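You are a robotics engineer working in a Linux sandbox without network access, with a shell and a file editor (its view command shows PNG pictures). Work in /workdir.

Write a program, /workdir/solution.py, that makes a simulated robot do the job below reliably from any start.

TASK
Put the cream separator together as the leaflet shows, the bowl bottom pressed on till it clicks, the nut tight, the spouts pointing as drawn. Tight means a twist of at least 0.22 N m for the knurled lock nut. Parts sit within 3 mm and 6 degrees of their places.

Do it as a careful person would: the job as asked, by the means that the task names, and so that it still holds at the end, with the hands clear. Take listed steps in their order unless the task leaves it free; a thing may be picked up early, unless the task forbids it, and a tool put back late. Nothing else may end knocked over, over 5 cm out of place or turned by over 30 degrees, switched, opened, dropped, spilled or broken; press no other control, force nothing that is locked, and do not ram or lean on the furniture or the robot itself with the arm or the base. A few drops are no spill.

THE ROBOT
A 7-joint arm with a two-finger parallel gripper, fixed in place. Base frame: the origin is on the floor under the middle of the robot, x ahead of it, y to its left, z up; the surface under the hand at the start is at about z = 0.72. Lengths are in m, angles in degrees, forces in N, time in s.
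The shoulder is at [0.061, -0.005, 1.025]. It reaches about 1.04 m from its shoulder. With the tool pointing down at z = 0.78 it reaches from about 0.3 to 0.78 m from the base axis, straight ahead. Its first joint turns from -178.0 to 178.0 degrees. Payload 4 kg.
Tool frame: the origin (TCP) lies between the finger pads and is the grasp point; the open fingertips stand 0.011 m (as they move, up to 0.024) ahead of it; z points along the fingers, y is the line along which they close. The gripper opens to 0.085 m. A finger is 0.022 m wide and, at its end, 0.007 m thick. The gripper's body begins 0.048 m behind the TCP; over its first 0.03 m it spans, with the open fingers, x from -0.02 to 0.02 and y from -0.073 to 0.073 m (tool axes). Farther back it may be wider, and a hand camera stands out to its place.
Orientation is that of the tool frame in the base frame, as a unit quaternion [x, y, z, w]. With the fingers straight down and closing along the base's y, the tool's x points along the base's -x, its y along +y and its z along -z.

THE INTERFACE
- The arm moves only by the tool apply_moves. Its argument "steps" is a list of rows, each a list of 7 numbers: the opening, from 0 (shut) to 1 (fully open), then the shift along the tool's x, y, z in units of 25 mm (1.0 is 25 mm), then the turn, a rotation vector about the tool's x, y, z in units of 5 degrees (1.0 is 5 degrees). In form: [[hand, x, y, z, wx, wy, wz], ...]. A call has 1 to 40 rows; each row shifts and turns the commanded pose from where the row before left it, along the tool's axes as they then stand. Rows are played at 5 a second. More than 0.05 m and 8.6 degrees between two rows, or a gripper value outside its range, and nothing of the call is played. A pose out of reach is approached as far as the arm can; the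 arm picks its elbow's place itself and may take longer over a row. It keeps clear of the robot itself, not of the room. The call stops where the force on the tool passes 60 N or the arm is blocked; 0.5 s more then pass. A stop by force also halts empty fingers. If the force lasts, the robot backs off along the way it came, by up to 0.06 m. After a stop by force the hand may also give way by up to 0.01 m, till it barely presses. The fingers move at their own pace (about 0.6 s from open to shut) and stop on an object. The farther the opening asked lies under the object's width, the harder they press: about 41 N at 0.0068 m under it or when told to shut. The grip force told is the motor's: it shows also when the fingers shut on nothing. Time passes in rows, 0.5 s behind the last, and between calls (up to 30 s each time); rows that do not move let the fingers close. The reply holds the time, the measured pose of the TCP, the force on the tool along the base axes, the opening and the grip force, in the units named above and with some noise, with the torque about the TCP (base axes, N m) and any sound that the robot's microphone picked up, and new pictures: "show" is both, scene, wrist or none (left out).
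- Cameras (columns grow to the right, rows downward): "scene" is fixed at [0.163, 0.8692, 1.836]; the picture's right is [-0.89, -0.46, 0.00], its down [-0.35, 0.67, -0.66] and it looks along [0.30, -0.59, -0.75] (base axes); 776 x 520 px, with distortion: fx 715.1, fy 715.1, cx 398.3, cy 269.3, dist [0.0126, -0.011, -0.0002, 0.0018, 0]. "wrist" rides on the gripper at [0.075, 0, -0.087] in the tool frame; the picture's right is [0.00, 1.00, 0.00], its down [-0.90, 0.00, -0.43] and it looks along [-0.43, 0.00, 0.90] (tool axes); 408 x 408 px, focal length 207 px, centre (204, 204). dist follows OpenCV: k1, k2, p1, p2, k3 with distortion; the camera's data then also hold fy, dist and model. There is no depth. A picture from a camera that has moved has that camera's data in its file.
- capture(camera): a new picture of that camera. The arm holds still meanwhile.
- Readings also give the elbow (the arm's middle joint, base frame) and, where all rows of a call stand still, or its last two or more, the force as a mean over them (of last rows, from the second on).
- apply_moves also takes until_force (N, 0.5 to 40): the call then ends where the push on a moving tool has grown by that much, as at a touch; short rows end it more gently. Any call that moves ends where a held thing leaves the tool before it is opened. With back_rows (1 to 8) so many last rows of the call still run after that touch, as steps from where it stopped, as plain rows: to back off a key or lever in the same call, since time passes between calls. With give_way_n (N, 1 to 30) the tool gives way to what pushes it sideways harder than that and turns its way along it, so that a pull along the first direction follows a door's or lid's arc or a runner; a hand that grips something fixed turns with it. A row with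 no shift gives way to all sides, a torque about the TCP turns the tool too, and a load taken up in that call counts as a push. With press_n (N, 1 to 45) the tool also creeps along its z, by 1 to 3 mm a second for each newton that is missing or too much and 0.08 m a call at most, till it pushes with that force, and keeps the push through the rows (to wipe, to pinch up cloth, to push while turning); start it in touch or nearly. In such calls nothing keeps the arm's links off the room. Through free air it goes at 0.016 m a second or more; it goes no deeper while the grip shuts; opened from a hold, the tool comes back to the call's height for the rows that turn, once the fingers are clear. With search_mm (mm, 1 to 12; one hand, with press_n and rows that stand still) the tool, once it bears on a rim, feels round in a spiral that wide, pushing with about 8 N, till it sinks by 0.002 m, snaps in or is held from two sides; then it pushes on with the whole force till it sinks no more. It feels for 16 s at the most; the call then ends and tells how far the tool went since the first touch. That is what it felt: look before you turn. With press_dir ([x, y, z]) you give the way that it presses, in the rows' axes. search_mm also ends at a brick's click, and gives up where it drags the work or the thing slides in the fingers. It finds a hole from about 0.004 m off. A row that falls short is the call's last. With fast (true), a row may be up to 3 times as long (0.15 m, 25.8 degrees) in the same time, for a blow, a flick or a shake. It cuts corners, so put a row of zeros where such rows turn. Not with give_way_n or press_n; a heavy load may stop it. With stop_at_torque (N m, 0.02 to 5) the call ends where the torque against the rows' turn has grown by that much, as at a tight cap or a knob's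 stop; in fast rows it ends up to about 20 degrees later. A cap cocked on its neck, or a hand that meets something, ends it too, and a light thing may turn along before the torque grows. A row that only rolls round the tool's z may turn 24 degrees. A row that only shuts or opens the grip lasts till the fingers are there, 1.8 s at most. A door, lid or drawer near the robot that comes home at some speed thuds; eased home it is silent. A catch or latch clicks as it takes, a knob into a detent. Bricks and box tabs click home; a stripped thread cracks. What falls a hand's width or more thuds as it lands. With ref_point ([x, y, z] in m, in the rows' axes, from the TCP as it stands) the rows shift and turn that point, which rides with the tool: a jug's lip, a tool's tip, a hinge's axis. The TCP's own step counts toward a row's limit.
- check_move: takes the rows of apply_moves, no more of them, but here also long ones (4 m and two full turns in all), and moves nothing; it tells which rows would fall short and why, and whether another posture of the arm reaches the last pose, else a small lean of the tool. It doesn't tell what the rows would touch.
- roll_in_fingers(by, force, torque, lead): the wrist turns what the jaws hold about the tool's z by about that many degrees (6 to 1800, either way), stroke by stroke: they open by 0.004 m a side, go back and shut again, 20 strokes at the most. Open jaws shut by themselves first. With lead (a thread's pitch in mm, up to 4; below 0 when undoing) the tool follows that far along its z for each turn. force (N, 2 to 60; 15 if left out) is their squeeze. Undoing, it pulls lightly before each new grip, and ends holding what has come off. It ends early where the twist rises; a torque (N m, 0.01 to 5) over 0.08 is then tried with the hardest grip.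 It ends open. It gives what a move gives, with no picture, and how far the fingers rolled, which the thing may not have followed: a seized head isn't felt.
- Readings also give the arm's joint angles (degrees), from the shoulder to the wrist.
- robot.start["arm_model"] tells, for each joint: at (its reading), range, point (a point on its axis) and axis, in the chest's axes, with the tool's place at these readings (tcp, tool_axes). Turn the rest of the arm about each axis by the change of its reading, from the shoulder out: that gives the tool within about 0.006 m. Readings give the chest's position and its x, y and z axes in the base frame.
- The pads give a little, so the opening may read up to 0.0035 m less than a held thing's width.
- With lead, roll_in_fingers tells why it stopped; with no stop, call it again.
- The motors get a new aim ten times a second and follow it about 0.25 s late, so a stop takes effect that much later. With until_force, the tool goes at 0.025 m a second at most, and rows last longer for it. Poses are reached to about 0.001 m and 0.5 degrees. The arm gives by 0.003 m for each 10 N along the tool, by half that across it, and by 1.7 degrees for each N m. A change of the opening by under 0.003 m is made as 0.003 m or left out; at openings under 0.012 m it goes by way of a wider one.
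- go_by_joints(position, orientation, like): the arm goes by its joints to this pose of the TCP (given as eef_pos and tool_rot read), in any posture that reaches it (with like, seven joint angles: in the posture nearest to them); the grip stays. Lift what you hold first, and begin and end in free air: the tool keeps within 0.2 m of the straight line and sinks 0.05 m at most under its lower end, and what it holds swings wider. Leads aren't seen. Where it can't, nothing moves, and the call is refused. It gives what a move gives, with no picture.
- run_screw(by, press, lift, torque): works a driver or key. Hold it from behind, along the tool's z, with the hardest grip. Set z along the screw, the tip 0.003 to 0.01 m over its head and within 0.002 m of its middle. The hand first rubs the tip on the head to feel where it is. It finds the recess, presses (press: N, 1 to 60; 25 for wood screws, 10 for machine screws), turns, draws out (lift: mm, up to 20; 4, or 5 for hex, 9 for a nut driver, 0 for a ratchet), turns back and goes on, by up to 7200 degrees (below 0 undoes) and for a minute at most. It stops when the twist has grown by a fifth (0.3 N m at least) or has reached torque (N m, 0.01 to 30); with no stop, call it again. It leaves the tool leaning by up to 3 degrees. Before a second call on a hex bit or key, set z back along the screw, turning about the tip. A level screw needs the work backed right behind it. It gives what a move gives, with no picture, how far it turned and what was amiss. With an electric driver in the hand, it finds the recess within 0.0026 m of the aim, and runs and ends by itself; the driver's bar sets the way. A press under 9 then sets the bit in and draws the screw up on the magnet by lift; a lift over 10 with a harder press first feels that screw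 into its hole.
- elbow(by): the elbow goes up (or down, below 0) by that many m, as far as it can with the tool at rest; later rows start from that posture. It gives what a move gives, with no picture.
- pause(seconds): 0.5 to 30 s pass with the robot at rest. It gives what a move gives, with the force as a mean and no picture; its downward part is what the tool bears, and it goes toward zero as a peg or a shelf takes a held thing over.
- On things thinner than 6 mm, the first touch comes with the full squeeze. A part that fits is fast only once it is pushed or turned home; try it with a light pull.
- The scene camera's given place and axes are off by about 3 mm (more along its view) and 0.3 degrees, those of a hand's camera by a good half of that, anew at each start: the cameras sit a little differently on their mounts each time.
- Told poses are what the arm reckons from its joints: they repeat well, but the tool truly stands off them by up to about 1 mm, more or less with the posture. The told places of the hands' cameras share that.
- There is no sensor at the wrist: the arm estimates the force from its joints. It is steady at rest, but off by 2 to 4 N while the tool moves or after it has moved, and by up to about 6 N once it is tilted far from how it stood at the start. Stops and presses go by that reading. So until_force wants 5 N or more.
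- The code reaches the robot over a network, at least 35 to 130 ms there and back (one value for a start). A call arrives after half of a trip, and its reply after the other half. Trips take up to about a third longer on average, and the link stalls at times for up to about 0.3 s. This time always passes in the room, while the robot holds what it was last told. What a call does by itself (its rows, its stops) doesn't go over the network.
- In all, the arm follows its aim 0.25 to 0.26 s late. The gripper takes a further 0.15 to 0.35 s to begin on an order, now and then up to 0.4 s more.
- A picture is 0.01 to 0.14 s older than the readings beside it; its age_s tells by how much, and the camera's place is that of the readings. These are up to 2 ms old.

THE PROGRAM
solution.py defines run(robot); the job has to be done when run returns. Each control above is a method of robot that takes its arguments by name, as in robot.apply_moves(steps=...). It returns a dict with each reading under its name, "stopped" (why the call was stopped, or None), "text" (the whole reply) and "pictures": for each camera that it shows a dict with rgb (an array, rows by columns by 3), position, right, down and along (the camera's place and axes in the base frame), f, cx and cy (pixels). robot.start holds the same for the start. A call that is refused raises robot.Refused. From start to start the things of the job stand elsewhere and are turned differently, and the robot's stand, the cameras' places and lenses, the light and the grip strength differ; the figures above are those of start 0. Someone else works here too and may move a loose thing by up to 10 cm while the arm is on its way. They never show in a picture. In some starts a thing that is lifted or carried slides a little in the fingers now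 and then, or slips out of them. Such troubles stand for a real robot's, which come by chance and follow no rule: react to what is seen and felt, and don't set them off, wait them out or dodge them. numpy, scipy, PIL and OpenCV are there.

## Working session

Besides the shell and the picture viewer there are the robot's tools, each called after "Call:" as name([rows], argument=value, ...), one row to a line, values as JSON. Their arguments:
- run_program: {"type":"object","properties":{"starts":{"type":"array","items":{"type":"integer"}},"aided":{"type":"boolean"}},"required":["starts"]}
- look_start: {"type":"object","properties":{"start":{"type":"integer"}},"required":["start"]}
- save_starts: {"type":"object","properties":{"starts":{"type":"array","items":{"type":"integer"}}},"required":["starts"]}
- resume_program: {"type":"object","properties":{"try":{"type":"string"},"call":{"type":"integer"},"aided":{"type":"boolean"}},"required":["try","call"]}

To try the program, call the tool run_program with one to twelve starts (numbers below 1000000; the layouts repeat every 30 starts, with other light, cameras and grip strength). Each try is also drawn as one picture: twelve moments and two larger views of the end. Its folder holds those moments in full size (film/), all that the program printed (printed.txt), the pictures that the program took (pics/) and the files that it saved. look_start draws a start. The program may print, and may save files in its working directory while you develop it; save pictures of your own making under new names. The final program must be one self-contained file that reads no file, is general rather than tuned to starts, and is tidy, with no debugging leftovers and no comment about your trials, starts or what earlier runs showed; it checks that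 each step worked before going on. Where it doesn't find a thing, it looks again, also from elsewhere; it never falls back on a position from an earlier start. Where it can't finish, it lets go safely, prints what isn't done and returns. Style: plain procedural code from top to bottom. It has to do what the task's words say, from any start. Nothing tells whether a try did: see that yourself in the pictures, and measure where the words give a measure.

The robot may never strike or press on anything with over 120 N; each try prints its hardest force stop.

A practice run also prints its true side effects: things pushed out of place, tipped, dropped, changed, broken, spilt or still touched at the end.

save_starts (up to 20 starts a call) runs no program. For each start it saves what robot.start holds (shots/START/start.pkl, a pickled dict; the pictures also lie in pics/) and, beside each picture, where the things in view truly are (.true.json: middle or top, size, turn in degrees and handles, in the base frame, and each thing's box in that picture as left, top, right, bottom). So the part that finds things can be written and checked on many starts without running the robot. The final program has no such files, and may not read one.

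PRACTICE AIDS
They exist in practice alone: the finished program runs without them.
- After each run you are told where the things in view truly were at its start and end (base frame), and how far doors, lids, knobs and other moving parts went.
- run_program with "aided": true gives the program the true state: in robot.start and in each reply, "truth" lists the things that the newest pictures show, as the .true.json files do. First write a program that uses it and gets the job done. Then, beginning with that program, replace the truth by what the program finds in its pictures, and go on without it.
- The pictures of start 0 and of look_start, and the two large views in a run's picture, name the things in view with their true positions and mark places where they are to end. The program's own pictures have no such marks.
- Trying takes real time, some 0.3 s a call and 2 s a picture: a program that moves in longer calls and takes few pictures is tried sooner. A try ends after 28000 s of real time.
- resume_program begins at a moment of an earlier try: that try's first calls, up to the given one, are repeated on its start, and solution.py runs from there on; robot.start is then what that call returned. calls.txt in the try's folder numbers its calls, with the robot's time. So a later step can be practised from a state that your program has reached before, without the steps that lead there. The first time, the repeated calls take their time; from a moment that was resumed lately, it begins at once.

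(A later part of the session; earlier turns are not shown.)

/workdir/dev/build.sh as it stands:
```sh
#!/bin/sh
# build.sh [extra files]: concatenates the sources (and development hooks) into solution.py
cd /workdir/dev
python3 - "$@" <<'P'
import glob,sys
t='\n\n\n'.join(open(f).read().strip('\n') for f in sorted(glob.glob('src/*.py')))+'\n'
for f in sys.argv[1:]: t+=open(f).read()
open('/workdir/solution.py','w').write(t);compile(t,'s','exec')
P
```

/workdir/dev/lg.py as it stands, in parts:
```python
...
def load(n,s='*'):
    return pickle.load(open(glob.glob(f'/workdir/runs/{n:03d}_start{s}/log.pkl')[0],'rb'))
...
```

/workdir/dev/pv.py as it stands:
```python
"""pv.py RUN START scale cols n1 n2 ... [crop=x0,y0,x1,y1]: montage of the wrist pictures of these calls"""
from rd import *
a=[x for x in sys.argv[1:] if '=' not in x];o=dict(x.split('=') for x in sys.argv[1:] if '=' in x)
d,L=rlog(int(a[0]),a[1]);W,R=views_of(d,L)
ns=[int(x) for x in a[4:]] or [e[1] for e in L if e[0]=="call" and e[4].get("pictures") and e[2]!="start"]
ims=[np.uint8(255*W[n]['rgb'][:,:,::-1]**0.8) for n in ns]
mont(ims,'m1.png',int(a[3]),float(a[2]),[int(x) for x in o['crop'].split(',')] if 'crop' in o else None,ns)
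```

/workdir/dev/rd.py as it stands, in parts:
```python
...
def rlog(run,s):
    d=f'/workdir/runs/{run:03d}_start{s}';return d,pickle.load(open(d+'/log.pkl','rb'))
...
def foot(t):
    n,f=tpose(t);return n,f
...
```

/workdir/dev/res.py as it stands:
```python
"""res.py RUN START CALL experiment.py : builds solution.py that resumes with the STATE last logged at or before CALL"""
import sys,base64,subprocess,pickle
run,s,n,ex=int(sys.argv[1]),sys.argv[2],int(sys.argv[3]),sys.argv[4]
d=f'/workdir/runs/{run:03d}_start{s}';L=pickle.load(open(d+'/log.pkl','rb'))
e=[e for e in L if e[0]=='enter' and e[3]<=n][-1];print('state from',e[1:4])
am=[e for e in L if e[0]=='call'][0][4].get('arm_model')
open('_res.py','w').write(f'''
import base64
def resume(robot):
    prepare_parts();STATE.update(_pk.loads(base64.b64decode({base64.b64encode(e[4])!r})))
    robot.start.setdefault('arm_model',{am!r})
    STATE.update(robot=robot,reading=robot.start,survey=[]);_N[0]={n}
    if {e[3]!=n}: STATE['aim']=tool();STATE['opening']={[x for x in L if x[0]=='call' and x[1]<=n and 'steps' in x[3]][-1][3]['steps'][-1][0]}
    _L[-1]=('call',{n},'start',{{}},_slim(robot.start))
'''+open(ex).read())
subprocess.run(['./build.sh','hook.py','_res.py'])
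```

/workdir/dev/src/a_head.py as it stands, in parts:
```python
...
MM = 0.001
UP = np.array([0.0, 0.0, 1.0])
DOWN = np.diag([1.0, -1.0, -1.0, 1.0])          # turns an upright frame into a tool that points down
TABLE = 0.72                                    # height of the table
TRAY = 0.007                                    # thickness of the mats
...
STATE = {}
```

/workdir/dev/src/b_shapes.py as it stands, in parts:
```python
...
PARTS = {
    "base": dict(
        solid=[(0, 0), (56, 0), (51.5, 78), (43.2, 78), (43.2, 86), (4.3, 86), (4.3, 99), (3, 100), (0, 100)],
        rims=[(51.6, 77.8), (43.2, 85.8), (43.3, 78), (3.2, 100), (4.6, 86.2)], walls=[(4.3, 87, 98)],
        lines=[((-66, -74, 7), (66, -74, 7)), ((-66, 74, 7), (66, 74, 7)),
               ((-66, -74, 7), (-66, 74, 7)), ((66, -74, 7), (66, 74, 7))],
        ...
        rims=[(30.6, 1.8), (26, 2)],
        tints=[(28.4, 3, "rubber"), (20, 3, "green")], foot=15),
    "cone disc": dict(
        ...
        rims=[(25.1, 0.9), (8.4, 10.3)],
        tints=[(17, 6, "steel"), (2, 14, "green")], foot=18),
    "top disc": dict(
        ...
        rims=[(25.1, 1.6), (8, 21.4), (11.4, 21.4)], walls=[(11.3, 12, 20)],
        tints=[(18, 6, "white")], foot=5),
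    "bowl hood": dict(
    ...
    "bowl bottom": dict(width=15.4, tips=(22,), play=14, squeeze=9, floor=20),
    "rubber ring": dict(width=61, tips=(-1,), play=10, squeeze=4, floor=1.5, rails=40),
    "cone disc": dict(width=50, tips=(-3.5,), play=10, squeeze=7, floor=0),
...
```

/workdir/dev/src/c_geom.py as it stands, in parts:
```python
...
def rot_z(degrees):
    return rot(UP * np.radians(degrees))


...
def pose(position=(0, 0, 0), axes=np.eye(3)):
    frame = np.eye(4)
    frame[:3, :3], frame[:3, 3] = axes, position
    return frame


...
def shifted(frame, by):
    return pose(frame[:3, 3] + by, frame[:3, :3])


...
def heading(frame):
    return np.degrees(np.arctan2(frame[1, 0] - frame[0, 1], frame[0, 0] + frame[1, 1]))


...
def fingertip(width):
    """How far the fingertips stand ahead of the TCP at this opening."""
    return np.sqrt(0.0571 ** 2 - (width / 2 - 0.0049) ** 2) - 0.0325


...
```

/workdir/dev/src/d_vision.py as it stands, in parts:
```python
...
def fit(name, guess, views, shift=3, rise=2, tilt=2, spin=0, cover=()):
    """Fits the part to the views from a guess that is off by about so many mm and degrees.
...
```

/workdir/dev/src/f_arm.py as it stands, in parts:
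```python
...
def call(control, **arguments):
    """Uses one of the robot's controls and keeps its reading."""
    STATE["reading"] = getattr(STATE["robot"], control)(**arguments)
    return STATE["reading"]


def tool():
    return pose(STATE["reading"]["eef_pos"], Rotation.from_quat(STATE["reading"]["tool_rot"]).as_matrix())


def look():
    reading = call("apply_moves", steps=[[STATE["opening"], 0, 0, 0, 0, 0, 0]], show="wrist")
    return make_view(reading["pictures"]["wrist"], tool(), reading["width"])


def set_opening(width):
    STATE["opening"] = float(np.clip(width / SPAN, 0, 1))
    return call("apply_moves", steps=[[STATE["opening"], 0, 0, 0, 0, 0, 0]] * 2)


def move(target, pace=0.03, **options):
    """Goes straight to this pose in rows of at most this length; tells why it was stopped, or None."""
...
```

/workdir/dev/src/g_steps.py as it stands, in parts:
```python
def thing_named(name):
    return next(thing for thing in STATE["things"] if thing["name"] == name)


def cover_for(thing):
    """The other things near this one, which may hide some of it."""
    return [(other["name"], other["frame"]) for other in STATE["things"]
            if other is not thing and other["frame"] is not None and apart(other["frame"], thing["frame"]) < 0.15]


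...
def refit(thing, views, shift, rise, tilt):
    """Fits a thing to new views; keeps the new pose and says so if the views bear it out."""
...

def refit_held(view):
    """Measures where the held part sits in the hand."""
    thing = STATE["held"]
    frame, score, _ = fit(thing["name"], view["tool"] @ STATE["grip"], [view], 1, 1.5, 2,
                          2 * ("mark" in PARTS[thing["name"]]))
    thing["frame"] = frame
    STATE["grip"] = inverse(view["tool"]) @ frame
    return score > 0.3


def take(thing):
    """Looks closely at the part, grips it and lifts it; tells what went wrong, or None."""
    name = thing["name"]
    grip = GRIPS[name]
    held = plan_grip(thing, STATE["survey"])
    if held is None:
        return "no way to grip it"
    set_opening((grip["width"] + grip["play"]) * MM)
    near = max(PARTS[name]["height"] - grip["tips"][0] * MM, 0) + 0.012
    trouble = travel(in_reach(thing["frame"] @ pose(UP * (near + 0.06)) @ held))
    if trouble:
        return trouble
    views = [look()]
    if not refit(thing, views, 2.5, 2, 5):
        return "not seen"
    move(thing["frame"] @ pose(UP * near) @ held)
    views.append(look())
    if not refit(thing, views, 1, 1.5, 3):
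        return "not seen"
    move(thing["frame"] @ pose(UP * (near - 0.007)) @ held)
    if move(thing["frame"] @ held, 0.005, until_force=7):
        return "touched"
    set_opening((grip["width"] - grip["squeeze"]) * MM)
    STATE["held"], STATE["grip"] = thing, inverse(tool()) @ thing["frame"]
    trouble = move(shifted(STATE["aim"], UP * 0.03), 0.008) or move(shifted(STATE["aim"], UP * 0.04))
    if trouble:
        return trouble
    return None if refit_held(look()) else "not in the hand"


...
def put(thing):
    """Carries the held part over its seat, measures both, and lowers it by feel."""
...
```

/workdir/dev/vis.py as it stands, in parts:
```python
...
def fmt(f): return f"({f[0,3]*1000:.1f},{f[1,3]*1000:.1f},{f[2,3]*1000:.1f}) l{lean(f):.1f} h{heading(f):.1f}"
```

Call:
resume_program(try="011_start5", call=53, aided=true)

```text
start 5: the program ran to its end; ended at 173 s after 48 calls; force stops 0; side effects: none; picture: runs/013_start5/film.png
truly, at the start (base frame, m): separator base middle [0.58, -0.035, 0.77], turned -90.0 degrees; rubber ring middle [0.428, 0.228, 0.737], turned -90.0 degrees; cone disc middle [0.428, 0.309, 0.743], turned -90.0 degrees; cone disc middle [0.509, 0.147, 0.743], turned -90.0 degrees; cone disc middle [0.509, 0.228, 0.743], turned -90.0 degrees; cone disc middle [0.509, 0.309, 0.743], turned -90.0 degrees; cone disc middle [0.591, 0.147, 0.743], turned -90.0 degrees; cone disc middle [0.591, 0.228, 0.743], turned -90.0 degrees; top disc middle [0.57, 0.393, 0.738], turned 161.0 degrees; bowl hood middle [0.672, 0.147, 0.75], turned -90.0 degrees; skim milk spout middle [0.473, -0.258, 0.765], turned -82.0 degrees; cream spout middle [0.417, -0.489, 0.741], turned -9.0 degrees; float chamber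 middle [0.781, -0.152, 0.737], turned 1.0 degrees; float middle [0.709, 0.373, 0.735], turned 122.0 degrees; milk tank middle [0.612, -0.438, 0.768], turned -6.0 degrees; tap pin middle [0.468, 0.38, 0.776], turned -90.0 degrees
truly, at the end (base frame, m): separator base middle [0.58, -0.035, 0.77], turned -90.0 degrees; rubber ring middle [0.427, 0.228, 0.737], turned -90.0 degrees; cone disc middle [0.428, 0.309, 0.743], turned -90.0 degrees; cone disc middle [0.509, 0.147, 0.743], turned -90.0 degrees; cone disc middle [0.509, 0.228, 0.743], turned -90.0 degrees; cone disc middle [0.509, 0.309, 0.743], turned -90.0 degrees; cone disc middle [0.591, 0.147, 0.743], turned -90.0 degrees; cone disc middle [0.591, 0.228, 0.743], turned -90.0 degrees; top disc middle [0.57, 0.393, 0.738], turned 161.0 degrees; bowl hood middle [0.672, 0.147, 0.75], turned -90.0 degrees; skim milk spout middle [0.473, -0.258, 0.765], turned -82.0 degrees; cream spout middle [0.417, -0.489, 0.741], turned -9.0 degrees; float chamber middle [0.781, -0.152, 0.737], turned 1.0 degrees; float middle [0.709, 0.373, 0.735], turned 123.0 degrees; milk tank middle [0.612, -0.438, 0.768], turned -6.0 degrees; tap pin middle [0.468, 0.38, 0.776], turned -90.0 degrees
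```

```bash
cd /workdir/dev; python3 rd.py 13 5 | grep -v 'F\[.*w7' | cut -c1-80; sed -i 's/^ns=.*/ns=[int(x) for x in a[4:]] or [e[1] for e in L if e[0]=="call" and e[4].get("pictures") and e[2]!="start"]/' pv.py; python3 pv.py 13 5 1.5 4 crop=100,110,310,320
```

```text
55 apply t106 (427.2,228.1,750.9) l0.4 h89.7 F[0, -1, 0] w57.2/1   mean force=[0
57 apply t108 (427.4,228.3,762.6) l0.3 h89.7 F[0, -1, 1] w56.9/0  
58 pause t111 (427.2,228.1,762.2) l0.4 h89.7 F[0, -1, 1] w56.9/0 {'seconds': 3} 
60 apply t113 (427.3,228.2,758.6) l0.4 h89.7 F[0, -1, 1] w56.9/0  
63 apply t117 (427.2,228.1,751.6) l0.4 h89.7 F[0, -1, -1] w54.0/1   mean force=[
65 apply t119 (427.7,228.2,763.6) l0.4 h89.7 F[-1, 0, 0] w54.0/0  
66 pause t123 (427.4,228.0,763.1) l0.4 h89.7 F[-1, 0, 0] w54.0/0 {'seconds': 3} 
68 apply t125 (427.3,228.0,758.9) l0.4 h89.7 F[-1, -1, -1] w54.0/1  
71 apply t129 (427.4,227.9,751.9) l0.5 h89.7 F[-1, -2, 0] w50.4/0   mean force=[
73 apply t131 (427.4,227.8,763.8) l0.4 h89.7 F[0, -2, -1] w50.0/0  
74 pause t135 (427.4,227.7,763.6) l0.5 h89.7 F[0, -2, -1] w50.0/0 {'seconds': 3}
76 apply t136 (427.4,228.0,759.9) l0.4 h89.7 F[0, -1, 0] w50.0/0  
79 apply t140 (427.2,227.8,753.4) l0.4 h89.7 F[-2, -2, 1] w54.4/1   mean force=[
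81 apply t143 (427.2,228.0,765.7) l0.5 h89.7 F[0, 0, 1] w54.0/0  
82 pause t146 (427.2,228.0,765.5) l0.4 h89.7 F[0, 0, 1] w54.0/0 {'seconds': 3}  
84 apply t148 (427.4,227.9,761.7) l0.4 h89.7 F[0, -1, 0] w54.0/0  
87 apply t152 (427.2,227.9,754.1) l0.4 h89.7 F[0, -3, 0] w50.4/1   mean force=[-
89 apply t154 (427.1,227.7,766.4) l0.4 h89.7 F[-1, -1, -1] w50.0/0  
90 pause t158 (427.0,227.7,766.1) l0.4 h89.7 F[-1, -1, -1] w50.0/0 {'seconds': 3
92 apply t160 (427.1,227.7,762.8) l0.4 h89.7 F[-1, -1, 0] w50.0/0  
95 apply t164 (427.1,228.0,755.0) l0.6 h89.7 F[-2, -2, 0] w46.1/1   mean force=[
97 apply t166 (427.0,227.8,767.4) l0.4 h89.7 F[-2, 0, 0] w44.6/0  
98 pause t170 (426.9,227.8,767.2) l0.6 h89.7 F[-2, 0, 0] w44.6/0 {'seconds': 3} 
100 apply t172 (427.1,227.8,763.2) l0.6 h89.7 F[-1, -1, 0] w44.6/0  
```

View /workdir/dev/m1.png

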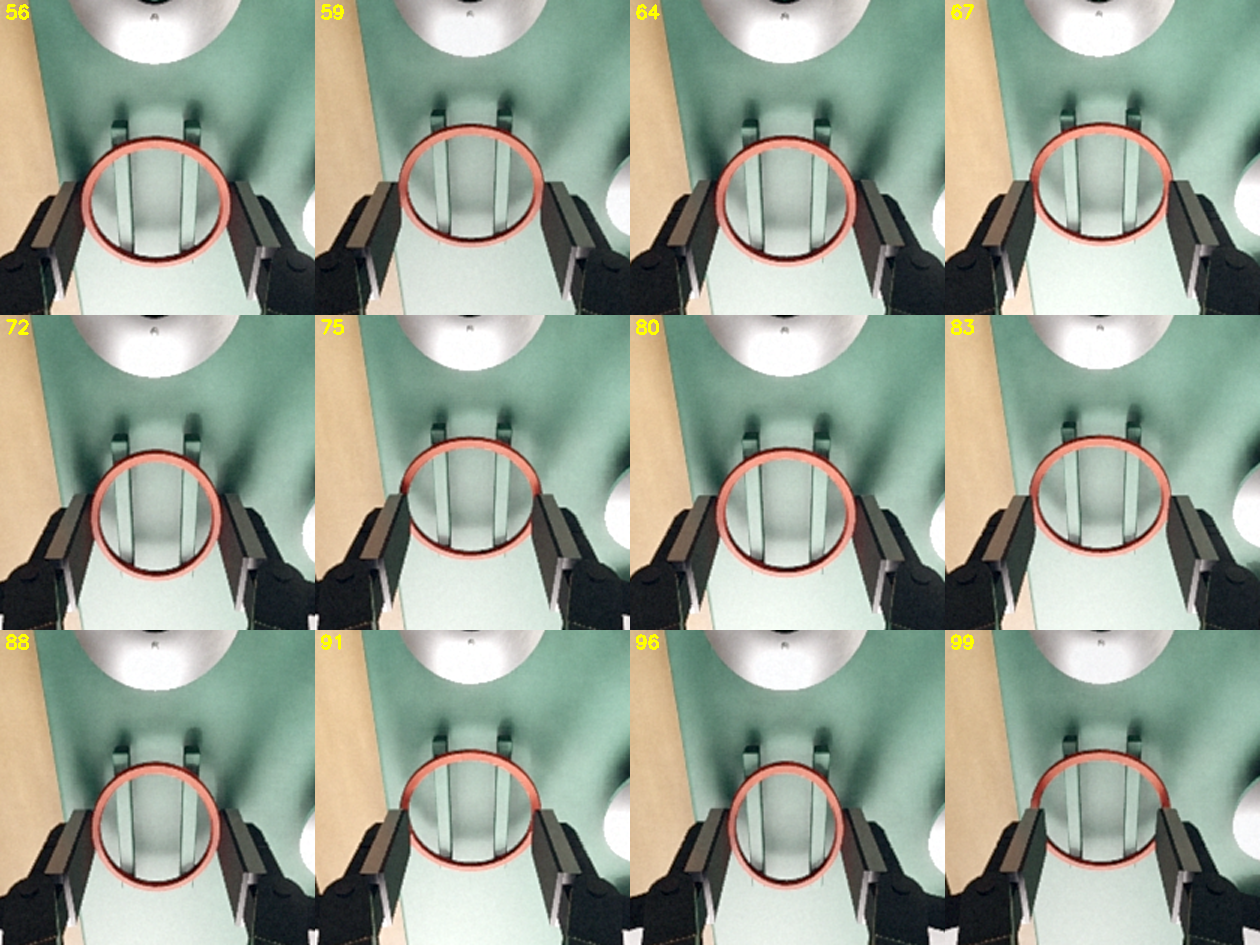

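```bash
cd /workdir/dev; cat > x1.py <<'P'
def _run(robot):
    resume(robot)
    t=thing_named('rubber ring');f=pose([0.4272,0.228,0.735],rot_z(90))
    for w,tips in ((54,-4),(40,-4),(35,-4)):
        move(f@pose([0,0,fingertip(w*MM)+tips*MM])@DOWN,0.004)
        set_opening(w*MM)
        move(shifted(STATE['aim'],UP*0.004),0.004);look()
        move(shifted(STATE['aim'],UP*0.010),0.004);look()
        move(shifted(STATE['aim'],-UP*0.008),0.004)
        set_opening(0.071)
    for w,tips in ((0,0),):
        move(f@pose([0,0.027,0.045])@DOWN)
        set_opening(0.013)
        move(f@pose([0,0.027,fingertip(0.004)+tips*MM])@DOWN,0.004,until_force=6);look()
        set_opening(w*MM);look()
        move(shifted(STATE['aim'],UP*0.014),0.004);look()
        call('pause',seconds=5);look()
        move(shifted(STATE['aim'],UP*0.08));move(shifted(STATE['aim'],[0.05,0,0]));look()
        call('pause',seconds=15);look()
P
python3 res.py 11 5 53 x1.py
```

```text
state from ('take', 'rubber ring', 44)
```

Call:
resume_program(try="011_start5", call=53, aided=true)

```text
start 5: the program ran to its end; ended at 167 s after 39 calls; force stops 0; side effects: sep ring is still touched; picture: runs/014_start5/film.png
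truly, at the start (base frame, m): separator base middle [0.58, -0.035, 0.77], turned -90.0 degrees; rubber ring middle [0.428, 0.228, 0.737], turned -90.0 degrees; cone disc middle [0.428, 0.309, 0.743], turned -90.0 degrees; cone disc middle [0.509, 0.147, 0.743], turned -90.0 degrees; cone disc middle [0.509, 0.228, 0.743], turned -90.0 degrees; cone disc middle [0.509, 0.309, 0.743], turned -90.0 degrees; cone disc middle [0.591, 0.147, 0.743], turned -90.0 degrees; cone disc middle [0.591, 0.228, 0.743], turned -90.0 degrees; top disc middle [0.57, 0.393, 0.738], turned 161.0 degrees; bowl hood middle [0.672, 0.147, 0.75], turned -90.0 degrees; skim milk spout middle [0.473, -0.258, 0.765], turned -82.0 degrees; cream spout middle [0.417, -0.489, 0.741], turned -9.0 degrees; float chamber middle [0.781, -0.152, 0.737], turned 1.0 degrees; float middle [0.709, 0.373, 0.735], turned 122.0 degrees; milk tank middle [0.612, -0.438, 0.768], turned -6.0 degrees; tap pin middle [0.468, 0.38, 0.776], turned -90.0 degrees
truly, at the end (base frame, m): separator base middle [0.58, -0.035, 0.77], turned -90.0 degrees; rubber ring middle [0.478, 0.228, 0.831], turned -90.0 degrees; cone disc middle [0.428, 0.309, 0.743], turned -90.0 degrees; cone disc middle [0.509, 0.147, 0.743], turned -90.0 degrees; cone disc middle [0.509, 0.228, 0.743], turned -90.0 degrees; cone disc middle [0.509, 0.309, 0.743], turned -90.0 degrees; cone disc middle [0.591, 0.147, 0.743], turned -90.0 degrees; cone disc middle [0.591, 0.228, 0.743], turned -90.0 degrees; top disc middle [0.57, 0.393, 0.738], turned 161.0 degrees; bowl hood middle [0.672, 0.147, 0.75], turned -90.0 degrees; skim milk spout middle [0.473, -0.258, 0.765], turned -82.0 degrees; cream spout middle [0.417, -0.489, 0.741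], turned -9.0 degrees; float chamber middle [0.781, -0.152, 0.737], turned 1.0 degrees; float middle [0.709, 0.373, 0.735], turned 123.0 degrees; milk tank middle [0.612, -0.438, 0.768], turned -6.0 degrees; tap pin middle [0.468, 0.38, 0.776], turned -90.0 degrees
```

```bash
cd /workdir/dev; python3 rd.py 14 5 | grep -v 'F\[.*w7' | cut -c1-110;  python3 pv.py 14 5 1.3 4 crop=60,100,300,320
```

```text
55 apply t106 (427.2,228.3,751.7) l0.4 h89.7 F[0, -1, -1] w54.4/1   mean force=[0.38, -0.85, -0.64]
56 apply t107 (426.9,228.1,754.8) l0.4 h89.7 F[0, -1, -1] w54.4/1  
58 apply t109 (426.6,228.1,765.0) l0.3 h89.7 F[0, -1, 0] w54.0/0  
60 apply t111 (427.1,228.1,758.8) l0.3 h89.7 F[-1, -1, 4] w54.0/1  
63 apply t115 (426.8,228.5,753.5) l0.4 h90.2 F[2, -1, 1] w40.3/1   mean force=[1.43, -0.67, 0.99]
64 apply t116 (426.6,227.9,756.8) l0.4 h90.2 F[0, -1, -1] w40.3/1  
66 apply t118 (426.9,228.2,767.4) l0.3 h90.2 F[-2, -1, 0] w40.0/0  
68 apply t120 (427.1,228.4,761.2) l0.2 h90.2 F[-1, -3, 6] w40.0/0  
71 apply t124 (427.0,228.1,753.9) l0.4 h90.1 F[0, -1, 1] w36.0/1   mean force=[-0.89, -0.69, 1.42]
72 apply t126 (427.1,227.9,757.3) l0.4 h90.2 F[0, -1, 0] w35.6/1  
74 apply t128 (427.0,227.9,767.5) l0.4 h90.2 F[-1, 0, -1] w35.3/1  
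76 apply t130 (427.4,228.1,759.1) l0.5 h90.2 F[-1, -2, 1] w35.3/1  
79 apply t134 (400.2,228.0,779.2) l0.4 h90.2 F[-1, -1, 1] w13.3/0   mean force=[-1.17, -0.75, 0.87]
80 apply t136 (399.9,228.1,759.1) l0.4 h90.2 F[-1, -2, 1] w13.3/0 {'until_force': 6} 
82 apply t138 (399.9,228.1,759.1) l0.4 h90.2 F[-1, -1, 0] w6.1/40   mean force=[-0.62, -1.42, 0.46]
84 apply t140 (399.6,227.8,772.7) l0.4 h90.2 F[-1, -1, 0] w6.1/40  
86 pause t146 (399.6,227.8,772.5) l0.4 h90.2 F[0, -1, 0] w6.1/40 {'seconds': 5}  mean force=[-0.56, -0.94, 0.4
88 apply t149 (399.8,227.5,853.2) l0.4 h90.2 F[0, 0, 1] w6.1/40  
89 apply t150 (450.2,227.3,852.3) l0.5 h90.2 F[-1, -1, 1] w6.1/40  
91 pause t166 (450.3,228.2,853.1) l0.4 h90.2 F[1, -1, 1] w6.1/40 {'seconds': 15}  mean force=[0.61, -1.28, 0.8
```

View /workdir/dev/m1.png

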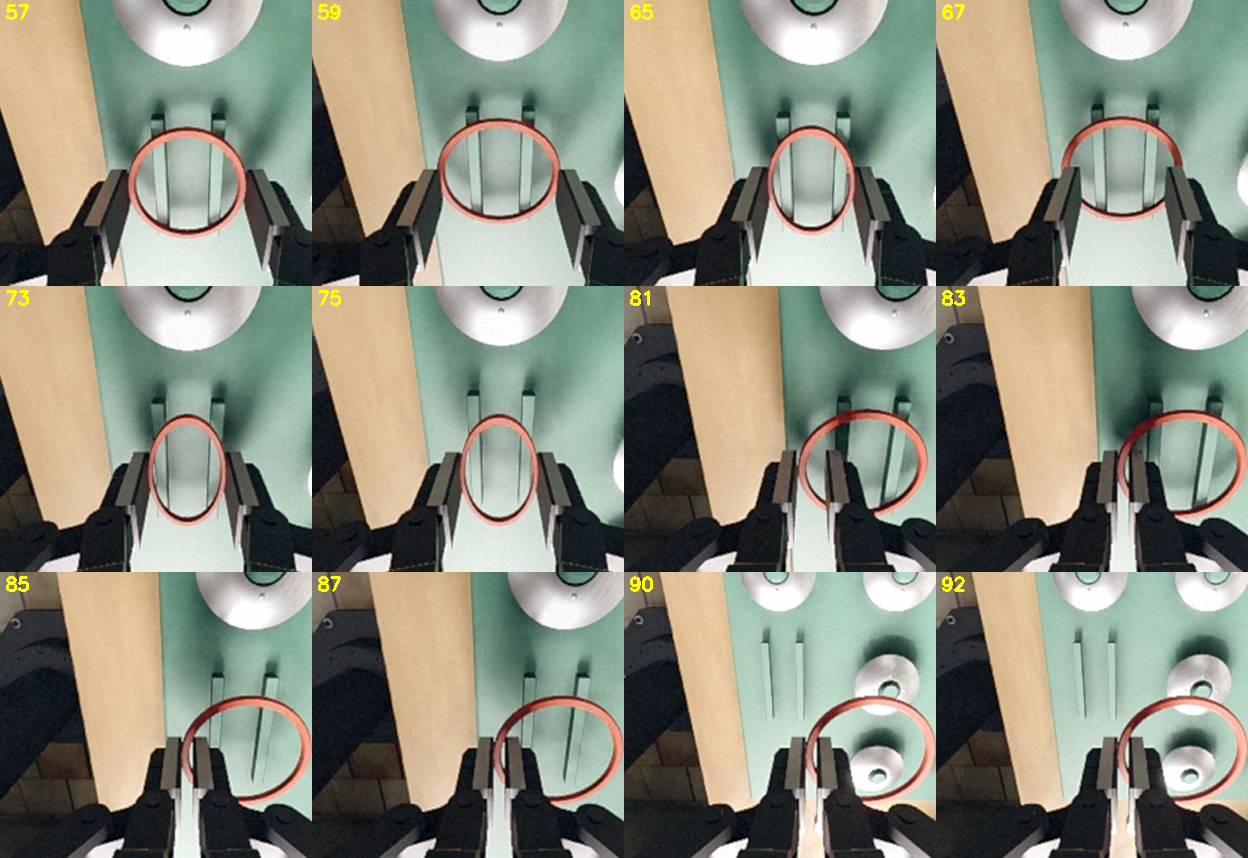

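```bash
cd /workdir/dev
python3 - <<'P'
f='src/b_shapes.py';t=open(f).read()
t=t.replace('dict(width=61, tips=(-1,), play=10, squeeze=4, floor=1.5, rails=40)','dict(width=6, wall=(28.4, 0), tips=(-1, 0.8), play=7, squeeze=6, floor=0, rails=60)')
open(f,'w').write(t)
f='src/g_steps.py';t=open(f).read()
t=t.replace('''def refit_held(view):''','''def refit_lying(thing, views, shift, tilt):
    """Fits a thing that lies about; takes it to lie level on the table, a mat or its rack if that fits as well."""
    name = thing["name"]
    frame, score, _ = fit(name, thing["frame"], views, shift, 2, tilt, 2 * ("mark" in PARTS[name]), cover_for(thing))
    level = min(TABLE + np.array([0, TRAY, PARTS[name].get("rack", 0) * MM]), key=lambda z: abs(z - frame[2, 3]))
    guess = pose([*frame[:2, 3], level], rot_z(heading(frame)))
    flat, flat_score, _ = fit(name, guess, views, 1.5, 0.2, 0.2, "mark" in PARTS[name], cover_for(thing))
    if max(score, flat_score) > 0.35:
        thing["frame"] = flat if flat_score > score - 0.04 else frame
    return max(score, flat_score) > 0.35


def refit_held(view):''')
t=t.replace('refit(thing, views, 2.5, 2, 5)','refit_lying(thing, views, 2.5, 5)').replace('refit(thing, views, 1, 1.5, 3)','refit_lying(thing, views, 1, 3)')
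t=t.replace('''    if move(thing["frame"] @ held, 0.005, until_force=7):
''','''    if move(thing["frame"] @ held, 0.005, until_force=7) and (tool() - thing["frame"] @ held)[2, 3] > 0.002:
''')
open(f,'w').write(t)
f='src/b_shapes.py';t=open(f).read()
t=t.replace('foot=15)','foot=15, rack=15)').replace('foot=18)','foot=18, rack=18)').replace('(18, 6, "white")], foot=5)','(18, 6, "white")], foot=5, rack=18)')
open(f,'w').write(t)
P
cat > x1.py <<'P'
def _run(robot):
    resume(robot)
    for thing in STATE["things"][1:]:
        if thing['done']: continue
        trouble = take(thing) or put(thing)
        if trouble:
            print(thing["name"], trouble)
            return
P
python3 res.py 11 5 44 x1.py; python3 - <<'P'
import json,glob,collections
c=collections.defaultdict(list)
for s in range(30):
    for t in json.load(open(f'/workdir/shots/{s}/pics/000_scene.true.json'))['things']:
        c[t['name']].append((round(t['foot_top_z'][0]*1000),t['tilt']))
for k,v in c.items(): print(k,collections.Counter(v).most_common(9))
P
```

```text
state from ('take', 'rubber ring', 44)
separator base [((720, 0), 30)]
rubber ring [((735, 0), 30)]
cone disc [((738, 0), 180)]
top disc [((720, 0), 12), ((727, 0), 10), ((718, 11), 2), ((718, 14), 1), ((738, 0), 1), ((719, 13), 1), ((725, 16), 1), ((725, 15), 1), ((718, 10), 1)]
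bowl hood [((727, 0), 17), ((720, 0), 12), ((718, 11), 1)]
skim milk spout [((727, 0), 25), ((720, 0), 3), ((708, 8), 1), ((711, 6), 1)]
cream spout [((727, 0), 25), ((715, 5), 2), ((712, 9), 1), ((714, 6), 1), ((718, 5), 1)]
float chamber [((727, 0), 21), ((720, 0), 8), ((719, 4), 1)]
float [((727, 0), 18), ((720, 0), 7), ((719, 14), 1), ((719, 11), 1), ((717, 12), 1), ((719, 8), 1), ((718, 14), 1)]
milk tank [((727, 0), 19), ((713, 7), 2), ((716, 7), 2), ((714, 8), 2), ((714, 6), 2), ((716, 6), 1), ((712, 8), 1), ((713, 6), 1)]
tap pin [((728, 0), 30)]
```

Call:
resume_program(try="011_start5", call=44, aided=true)

```text
start 5: the program ran to its end; ended at 752 s after 410 calls; force stops 0; side effects: none; picture: runs/015_start5/film.png
truly, at the start (base frame, m): separator base middle [0.58, -0.035, 0.77], turned -90.0 degrees; rubber ring middle [0.428, 0.228, 0.737], turned -90.0 degrees; cone disc middle [0.428, 0.309, 0.743], turned -90.0 degrees; cone disc middle [0.509, 0.147, 0.743], turned -90.0 degrees; cone disc middle [0.509, 0.228, 0.743], turned -90.0 degrees; cone disc middle [0.509, 0.309, 0.743], turned -90.0 degrees; cone disc middle [0.591, 0.147, 0.743], turned -90.0 degrees; cone disc middle [0.591, 0.228, 0.743], turned -90.0 degrees; top disc middle [0.57, 0.393, 0.738], turned 161.0 degrees; bowl hood middle [0.672, 0.147, 0.75], turned -90.0 degrees; skim milk spout middle [0.473, -0.258, 0.765], turned -82.0 degrees; cream spout middle [0.417, -0.489, 0.741], turned -9.0 degrees; float chamber middle [0.781, -0.152, 0.737], turned 1.0 degrees; float middle [0.709, 0.373, 0.735], turned 122.0 degrees; milk tank middle [0.612, -0.438, 0.768], turned -6.0 degrees; tap pin middle [0.468, 0.38, 0.776], turned -90.0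 degrees
truly, at the end (base frame, m): separator base middle [0.58, -0.035, 0.77], turned -90.0 degrees; skim milk spout middle [0.579, -0.002, 0.836], turned -180.0 degrees; cream spout middle [0.546, -0.035, 0.882], turned -90.0 degrees; float chamber middle [0.58, -0.034, 0.907], turned 27.0 degrees; milk tank middle [0.579, -0.033, 0.962], turned 35.0 degrees; tap pin middle [0.579, -0.034, 0.978], turned -140.0 degrees; green draining board middle [0.55, 0.255, 0.736], turned -90.0 degrees
```

View /workdir/runs/015_start5/film.png

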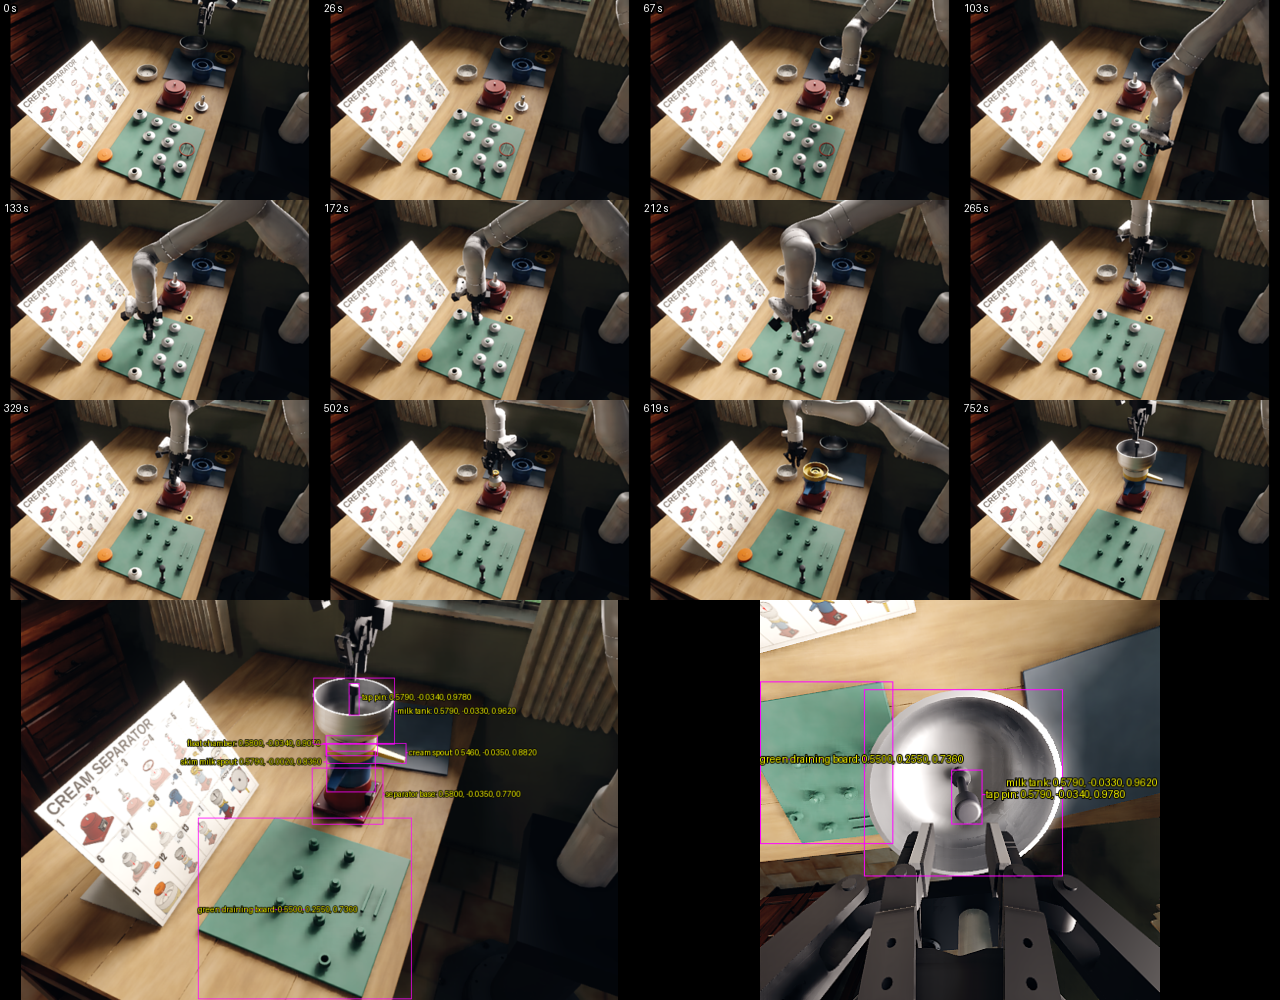

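```bash
cd /workdir/dev; python3 rd.py 15 5 44 100 | sed -e 's/mean force=.*\]//' -e 's/stopped in row \([0-9]*\): the force.*/STOP\1/' -e "s/{'until_force': 7}/uf/" | grep -v go_by
```

```text
44 start t90 (578.7,-35.0,923.8) l0.7 h-3.1 F[2, -1, 0] w29.2/0   
  # plan_grip rubber ring -> (0.3, '(-28.4,0.0,23.6)l0.0h90') cpu 0.0
45 apply t92 (578.7,-35.0,923.8) l0.7 h-2.6 F[1, -1, 0] w13.3/0   
    fit rubber ring v[48] q0.53 (426.5,227.6,737.7) l3.3 h-0.0 d[-0.6, 0.8, -0.9] err[-1.6, -0.3, 2.7] z735.0 tilt0
    fit rubber ring v[48] q0.60 (426.8,228.0,735.0) l0.0 h-0.0 d[0.4, 0.5, 0.0] err[-1.2, 0.0, 0.0] z735.0 tilt0
49 apply t99 (398.0,228.3,775.5) l0.2 h90.0 F[-1, -2, 0] w13.3/0  
    fit rubber ring v[48, 50] q0.60 (426.8,227.9,735.5) l2.5 h-0.0 d[-0.0, -0.1, 0.5] err[-1.2, -0.0, 0.5] z735.0 tilt0
    fit rubber ring v[48, 50] q0.63 (426.8,228.2,735.1) l0.0 h-0.0 d[0.0, 0.3, 0.1] err[-1.2, 0.2, 0.1] z735.0 tilt0
51 apply t100 (398.2,228.6,768.3) l0.2 h90.0 F[0, 0, 1] w13.3/0  
52 apply t102 (398.2,228.8,758.0) l0.2 h90.0 F[0, -1, 0] w13.3/0 uf 
53 apply t103 (398.1,228.6,759.1) l0.2 h90.0 F[0, -1, 1] w6.1/40   
54 apply t104 (398.3,228.4,788.7) l0.2 h90.0 F[1, -1, -1] w6.1/40  
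55 apply t105 (398.2,228.8,829.6) l0.2 h90.0 F[0, -1, 0] w6.1/41  
    fit rubber ring v[56] q0.77 (425.6,228.3,804.6) l1.0 h-0.0 d[-1.3, 0.1, -0.2] err[-0.4, 0.3, -0.4] z805.0 tilt1
  # take rubber ring -> None cpu 0.2
    fit rubber ring v[59] q0.70 (551.1,-43.0,915.0) l0.2 h-93.2 d[0.4, -0.6, 0.6] err[0.1, -0.0, -0.0] z915.0 tilt0
    fit bowl bottom v[59] q0.75 (579.6,-34.3,807.7) l0.5 h-3.2 d[-0.1, -0.2, 0.1] 
60 apply t113 (581.1,-6.5,919.9) l0.8 h-3.2 F[0, -1, 0] w6.1/40  
    fit rubber ring v[61] q0.73 (579.4,-34.2,895.6) l0.3 h-93.2 d[0.1, -0.1, 0.1] err[-0.6, 0.8, 0.6] z895.0 tilt0
62 apply t117 (580.8,-6.7,864.7) l0.9 h-3.2 F[-1, 0, -2] w6.1/41 uf 
63 apply t118 (580.7,-6.8,862.0) l1.0 h-3.2 F[-1, 0, 1] w6.1/40 uf STOP3
    fit rubber ring v[64] q0.69 (579.5,-33.9,838.5) l0.1 h-93.2 d[0.2, 0.5, 0.5] err[0.5, 1.1, 0.5] z838.0 tilt0
65 apply t120 (581.2,-5.0,863.0) l0.9 h-3.1 F[0, 2, 1] w12.2/0   
66 apply t122 (580.8,-6.9,892.4) l1.0 h-3.3 F[0, 0, 0] w13.0/0  
67 apply t123 (580.8,-6.9,925.0) l1.0 h-3.2 F[0, -2, 0] w13.0/0  
    fit rubber ring v[68] q0.63 (580.0,-33.6,818.4) l0.2 h-93.2 d[0.3, 0.7, 0.9] err[-0.0, 0.4, 2.4] z816.0 tilt0
  # put rubber ring -> None cpu 0.2
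  # plan_grip cone disc -> (0.0, '(0.0,0.0,17.4)l0.0h30') cpu 0.0
69 apply t126 (580.7,-6.8,924.5) l1.0 h-3.2 F[0, -2, 0] w60.8/0   
    fit cone disc v[72] q0.80 (590.0,228.4,738.8) l0.7 h-0.0 d[0.5, 0.2, 0.5] err[-0.9, 0.4, 1.1] z737.8 tilt0
    fit cone disc v[72] q0.78 (589.8,228.3,738.0) l0.0 h-0.0 d[-0.3, -0.2, 0.0] err[-1.2, 0.3, 0.3] z737.8 tilt0
73 apply t131 (589.4,228.6,781.2) l0.2 h30.1 F[-1, -2, 0] w60.8/0  
    fit cone disc v[72, 74] q0.82 (589.9,228.4,738.2) l1.3 h-0.0 d[0.2, 0.2, 0.2] err[-1.0, 0.5, 0.5] z737.8 tilt0
    fit cone disc v[72, 74] q0.80 (589.9,228.4,738.1) l0.1 h-0.0 d[0.0, 0.0, 0.1] err[-1.1, 0.4, 0.3] z737.8 tilt0
75 apply t133 (589.6,228.8,774.3) l0.2 h30.1 F[-2, 0, 2] w60.8/0  
76 apply t134 (589.4,228.2,754.7) l0.2 h30.1 F[1, 0, 2] w60.8/0 uf 
77 apply t136 (589.9,228.5,755.5) l0.2 h30.1 F[0, 0, 1] w50.0/25   
78 apply t138 (589.7,228.5,785.2) l0.2 h30.1 F[0, -1, 0] w50.0/25  
79 apply t139 (590.1,228.5,825.2) l0.3 h30.1 F[-1, -1, -1] w50.0/25  
    fit cone disc v[80] q0.64 (590.2,229.0,808.9) l1.4 h-0.0 d[0.2, 0.4, 0.5] err[-0.7, 1.1, 0.2] z808.8 tilt0
  # take cone disc -> None cpu 0.2
    fit cone disc v[83] q0.70 (554.5,-32.7,914.7) l0.4 h-33.3 d[-0.1, 0.2, -0.0] err[-0.5, 1.3, -0.0] z914.8 tilt2
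    fit bowl bottom v[83] q0.65 (579.6,-34.1,807.8) l0.5 h-3.2 d[-0.0, 0.1, 0.0] 
84 apply t145 (579.4,-34.5,912.2) l1.9 h-3.1 F[-2, -1, 1] w50.0/25  
    fit cone disc v[85] q0.65 (580.2,-34.5,896.1) l0.3 h-33.3 d[0.3, -0.2, 0.2] err[0.2, 0.5, 0.3] z895.8 tilt2
86 apply t147 (578.7,-34.6,902.6) l1.9 h-3.1 F[0, -1, 0] w50.0/25 uf 
87 apply t148 (578.5,-34.7,891.7) l2.4 h-3.1 F[0, 0, 1] w50.0/25 uf 
88 apply t153 (578.3,-33.8,843.2) l2.2 h-3.1 F[0, -2, 0] w50.0/25 uf 
    fit cone disc v[89] q0.49 (579.2,-33.8,827.3) l1.0 h-33.3 d[-0.4, -0.3, 0.4] err[-0.9, 0.2, 1.5] z825.8 tilt2
90 apply t156 (578.5,-33.8,843.6) l2.2 h-3.1 F[0, -2, 0] w60.1/0   
91 apply t157 (577.8,-33.7,873.8) l2.3 h-3.1 F[0, 0, -1] w60.1/0  
92 apply t158 (578.1,-33.6,924.3) l2.3 h-3.1 F[-1, 0, 0] w59.8/0  
    fit cone disc v[93] q0.65 (580.0,-34.2,822.4) l1.2 h-33.2 d[0.3, -0.1, -0.6] err[0.0, 0.7, 2.7] z819.8 tilt0
  # put cone disc -> None cpu 0.1
  # plan_grip cone disc -> (0.0, '(0.0,0.0,17.4)l0.0h20') cpu 0.0
94 apply t160 (578.1,-33.6,924.5) l2.2 h-3.1 F[-1, 0, 1] w60.1/0   
    fit cone disc v[98] q0.78 (590.3,147.5,738.7) l0.9 h-0.1 d[0.5, 0.1, 0.1] err[-0.6, 0.5, 1.0] z737.8 tilt0
    fit cone disc v[98] q0.76 (590.1,147.4,738.0) l0.0 h-0.1 d[-0.2, -0.1, 0.0] err[-0.9, 0.4, 0.3] z737.8 tilt0
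99 apply t166 (590.5,148.0,781.2) l0.2 h20.0 F[-2, 0, 0] w60.1/0  
    fit cone disc v[98, 100] q0.81 (590.3,147.5,738.5) l0.6 h-0.1 d[0.2, 0.0, 0.4] err[-0.7, 0.5, 0.7] z737.8 tilt0
    fit cone disc v[98, 100] q0.80 (590.2,147.4,738.1) l0.0 h-0.1 d[-0.1, -0.0, 0.1] err[-0.8, 0.4, 0.3] z737.8 tilt0
```

```bash
cd /workdir/dev; cat > sm.py <<'P'
"""sm.py RUN START: one line per put"""
from rd import *
d,L=rlog(int(sys.argv[1]),sys.argv[2]);P={e[1]:e[4] for e in L if e[0]=='call'}
cur=[];last=[]
for e in L:
    cur.append(e)
    if e[0]=='say' and e[1].startswith(('put','take')):
        cs=[c for c in cur if c[0]=='call'];fs=[c for c in cur if c[0]=='fit']
        st=[f"{c[1]}:{(c[4]['stopped'] or '')[:14]} z{c[4]['eef_pos'][2]*1000:.1f} F{c[4]['ft_force'][2]:.0f}" for c in cs if c[4]['stopped']]
        hd=[f"{c[1]}:{c[4]['heard']}" for c in cs if c[4].get('heard')]
        nm=e[1].split(' ->')[0].split(' ',1)[1]
        ff=[f for f in fs if f[1]==nm]
        if e[1].startswith('take'):
            print(e[1][:40],f"w{cs[-1][4]['width']*1000:.1f}/{cs[-1][4]['gripper_force']:.0f}",'q',[round(f[7],2) for f in ff],st or '',hd or '')
        else:
            tr=[(np.round(np.array(t['foot_top_z'])*1000).astype(int).tolist(),np.round(foot(t)[1][:2,3]*1000).astype(int).tolist(),t['tilt']) for t in cs[-1][4].get('truth',[]) if t['name']==nm and t['centre'][2]>0.8]
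            print('  ',e[1][:30],cs[-1][1],[f"{fmt(f[6])[:-6]} q{f[7]:.2f}" for f in ff[-2:]],st,hd or '','T',tr[-2:]);last.append(cs[-1][1])
        cur=[]
print(*last)
P
python3 sm.py 15 5; python3 - <<'P'
from rd import *
d,L=rlog(15,5)
for e in L:
    if e[0]=='call' and e[2].startswith('roll'): print(e[1],e[4]['text'])
P
```

```text
take rubber ring -> None cpu 0.2 w6.1/41 q [0.53, 0.6, 0.6, 0.63, 0.77]  
   put rubber ring -> None cpu 0. 68 ['(579.5,-33.9,838.5) l0.1  q0.69', '(580.0,-33.6,818.4) l0.2  q0.63'] ['63:stopped in row z862.0 F1']  T [([816, 821], [580, -34], 0)]
take cone disc -> None cpu 0.2 w50.0/25 q [0.8, 0.78, 0.82, 0.8, 0.64]  
   put cone disc -> None cpu 0.1 93 ['(579.2,-33.8,827.3) l1.0  q0.49', '(580.0,-34.2,822.4) l1.2  q0.65'] []  T [([820, 831], [580, -35], 0)]
take cone disc -> None cpu 0.2 w49.3/25 q [0.78, 0.76, 0.81, 0.8, 0.54]  
   put cone disc -> None cpu 0.2 120 ['(579.0,-34.5,829.4) l1.4  q0.44', '(579.6,-34.1,826.0) l0.5  q0.67'] []  T [([823, 834], [579, -35], 0), ([820, 831], [580, -35], 0)]
take cone disc -> None cpu 0.2 w50.0/24 q [0.8, 0.78, 0.78, 0.76, 0.7]  
   put cone disc -> None cpu 0.1 146 ['(579.0,-34.9,830.6) l1.0  q0.43', '(580.2,-34.9,829.1) l0.4  q0.61'] []  T [([823, 834], [580, -35], 0), ([820, 831], [580, -35], 0)]
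take cone disc -> None cpu 0.2 w50.0/25 q [0.77, 0.75, 0.79, 0.78, 0.64]  
   put cone disc -> None cpu 0.1 172 ['(578.6,-34.1,834.8) l0.9  q0.42', '(579.9,-34.6,833.1) l0.8  q0.66'] []  T [([823, 834], [580, -35], 0), ([820, 831], [580, -35], 0)]
take cone disc -> None cpu 0.1 w49.3/25 q [0.78, 0.76, 0.78, 0.76, 0.66]  
   put cone disc -> None cpu 0.1 198 ['(579.1,-34.1,837.1) l1.9  q0.41', '(579.4,-34.3,835.3) l0.4  q0.59'] []  T [([823, 834], [580, -35], 0), ([820, 831], [580, -35], 0)]
take cone disc -> None cpu 0.2 w49.3/25 q [0.79, 0.77, 0.8, 0.78, 0.6]  
   put cone disc -> None cpu 0.2 224 ['(578.7,-34.9,839.0) l0.4  q0.42', '(579.3,-35.0,838.7) l0.1  q0.63'] []  T [([823, 834], [580, -35], 0), ([820, 831], [580, -35], 0)]
take top disc -> None cpu 0.2 w22.3/33 q [0.69, 0.66, 0.68, 0.66, 0.68]  
   put top disc -> None cpu 0.2 249 ['(579.8,-34.7,840.5) l2.0  q0.44', '(579.5,-34.9,842.4) l0.8  q0.61'] ['244:stopped in row z877.5 F1']  T [([841, 862], [579, -35], 0)]
take bowl hood -> None cpu 0.2 w59.0/25 q [0.75, 0.75, 0.71, 0.71, 0.66]  
   put bowl hood -> None cpu 0.2 274 ['(578.8,-34.2,820.7) l0.3  q0.57', '(578.9,-34.9,821.0) l0.7  q0.71'] ['269:stopped in row z851.1 F1']  T [([820, 866], [579, -35], 0)]
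take lock nut -> None cpu 0.3 w32.4/41 q [0.65, 0.66, 0.6, 0.59, 0.48]  
   put lock nut -> None cpu 0.2 301 ['(580.9,-34.1,877.0) l1.7 q0.52', '(580.2,-34.8,869.9) l0.7 q0.56'] ['295:stopped in row z904.2 F0']  T []
take skim milk spout -> None cpu 0.4 w4.0/38 q [0.77, 0.75, 0.74, 0.74, 0.66]  
   put skim milk spout -> None cp 328 ['(578.9,-35.5,798.1) l0.2 q0.59', '(578.8,-35.5,797.8) l0.1 q0.69'] ['323:stopped in row z886.2 F0']  T [([798, 875], [579, -36], 0)]
take cream spout -> None cpu 0.3 w4.0/38 q [0.71, 0.7, 0.67, 0.66, 0.52]  
   put cream spout -> None cpu 0. 353 ['(579.3,-35.1,867.7) l0.6 h q0.62', '(578.8,-35.3,867.9) l0.3 h q0.67'] ['348:stopped in row z906.1 F1']  T [([868, 897], [580, -36], 0)]
take float chamber -> None cpu 0.2 w4.3/38 q [0.74, 0.74, 0.71, 0.7, 0.56]  
   put float chamber -> None cpu  379 ['(579.1,-35.2,890.1) l0.5 q0.54', '(579.4,-35.3,889.8) l0.5 q0.61'] ['374:stopped in row z930.0 F1']  T [([890, 925], [580, -36], 0)]
take float -> None cpu 0.2 w54.4/20 q [0.75, 0.72, 0.71, 0.67, 0.77]  
   put float -> None cpu 0.2 404 ['(578.6,-35.2,904.2) l2.0  q0.73', '(579.1,-35.1,901.1) l1.9  q0.69'] []  T [([900, 917], [579, -36], 0)]
take milk tank -> None cpu 0.2 w5.8/41 q [0.83, 0.83, 0.82, 0.82, 0.53]  
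   put milk tank -> None cpu 0.2 428 ['(580.0,-35.7,917.1) l0.4 q0.50', '(578.2,-30.5,922.8) l3.8 q0.75'] []  T [([914, 1011], [579, -33], 4)]
take tap pin -> None cpu 0.2 w20.2/33 q [0.62, 0.59, 0.61, 0.6, 0.57]  
   put tap pin -> None cpu 0.2 454 ['(578.2,-30.5,930.4) l0.5  q0.45', '(577.4,-29.5,929.1) l4.1  q0.51'] ['449:stopped in row z1032.3 F0']  T [([929, 1027], [579, -34], 4)]
68 93 120 146 172 198 224 249 274 301 328 353 379 404 428 454
298 t: 502.4
eef_pos: [0.5805, -0.0346, 0.9015]
tool_rot: [0.21, 0.977, -0.001, -0.022]
ft_force: [0.4, -0.8, 1.3]
mean force: [0.19, -1.44, 0.98]
ft_torque: [0.26, 0.1, 0.07]
width: 0.049
gripper_force: 0.0
joint angles: [24.0, 45.4, 52.4, 81.5, -35.5, 73.3, -172.6]
elbow: [0.3398, 0.1159, 1.3168]
chest position: [-0.0001, 0.0, 1.0248]
chest axes: [[1.0, 0.0, 0.0], [0.0, 1.0, 0.0], [0.0, 0.0, 1.0]]
fingers rolled: 920.0
strokes: 6
```

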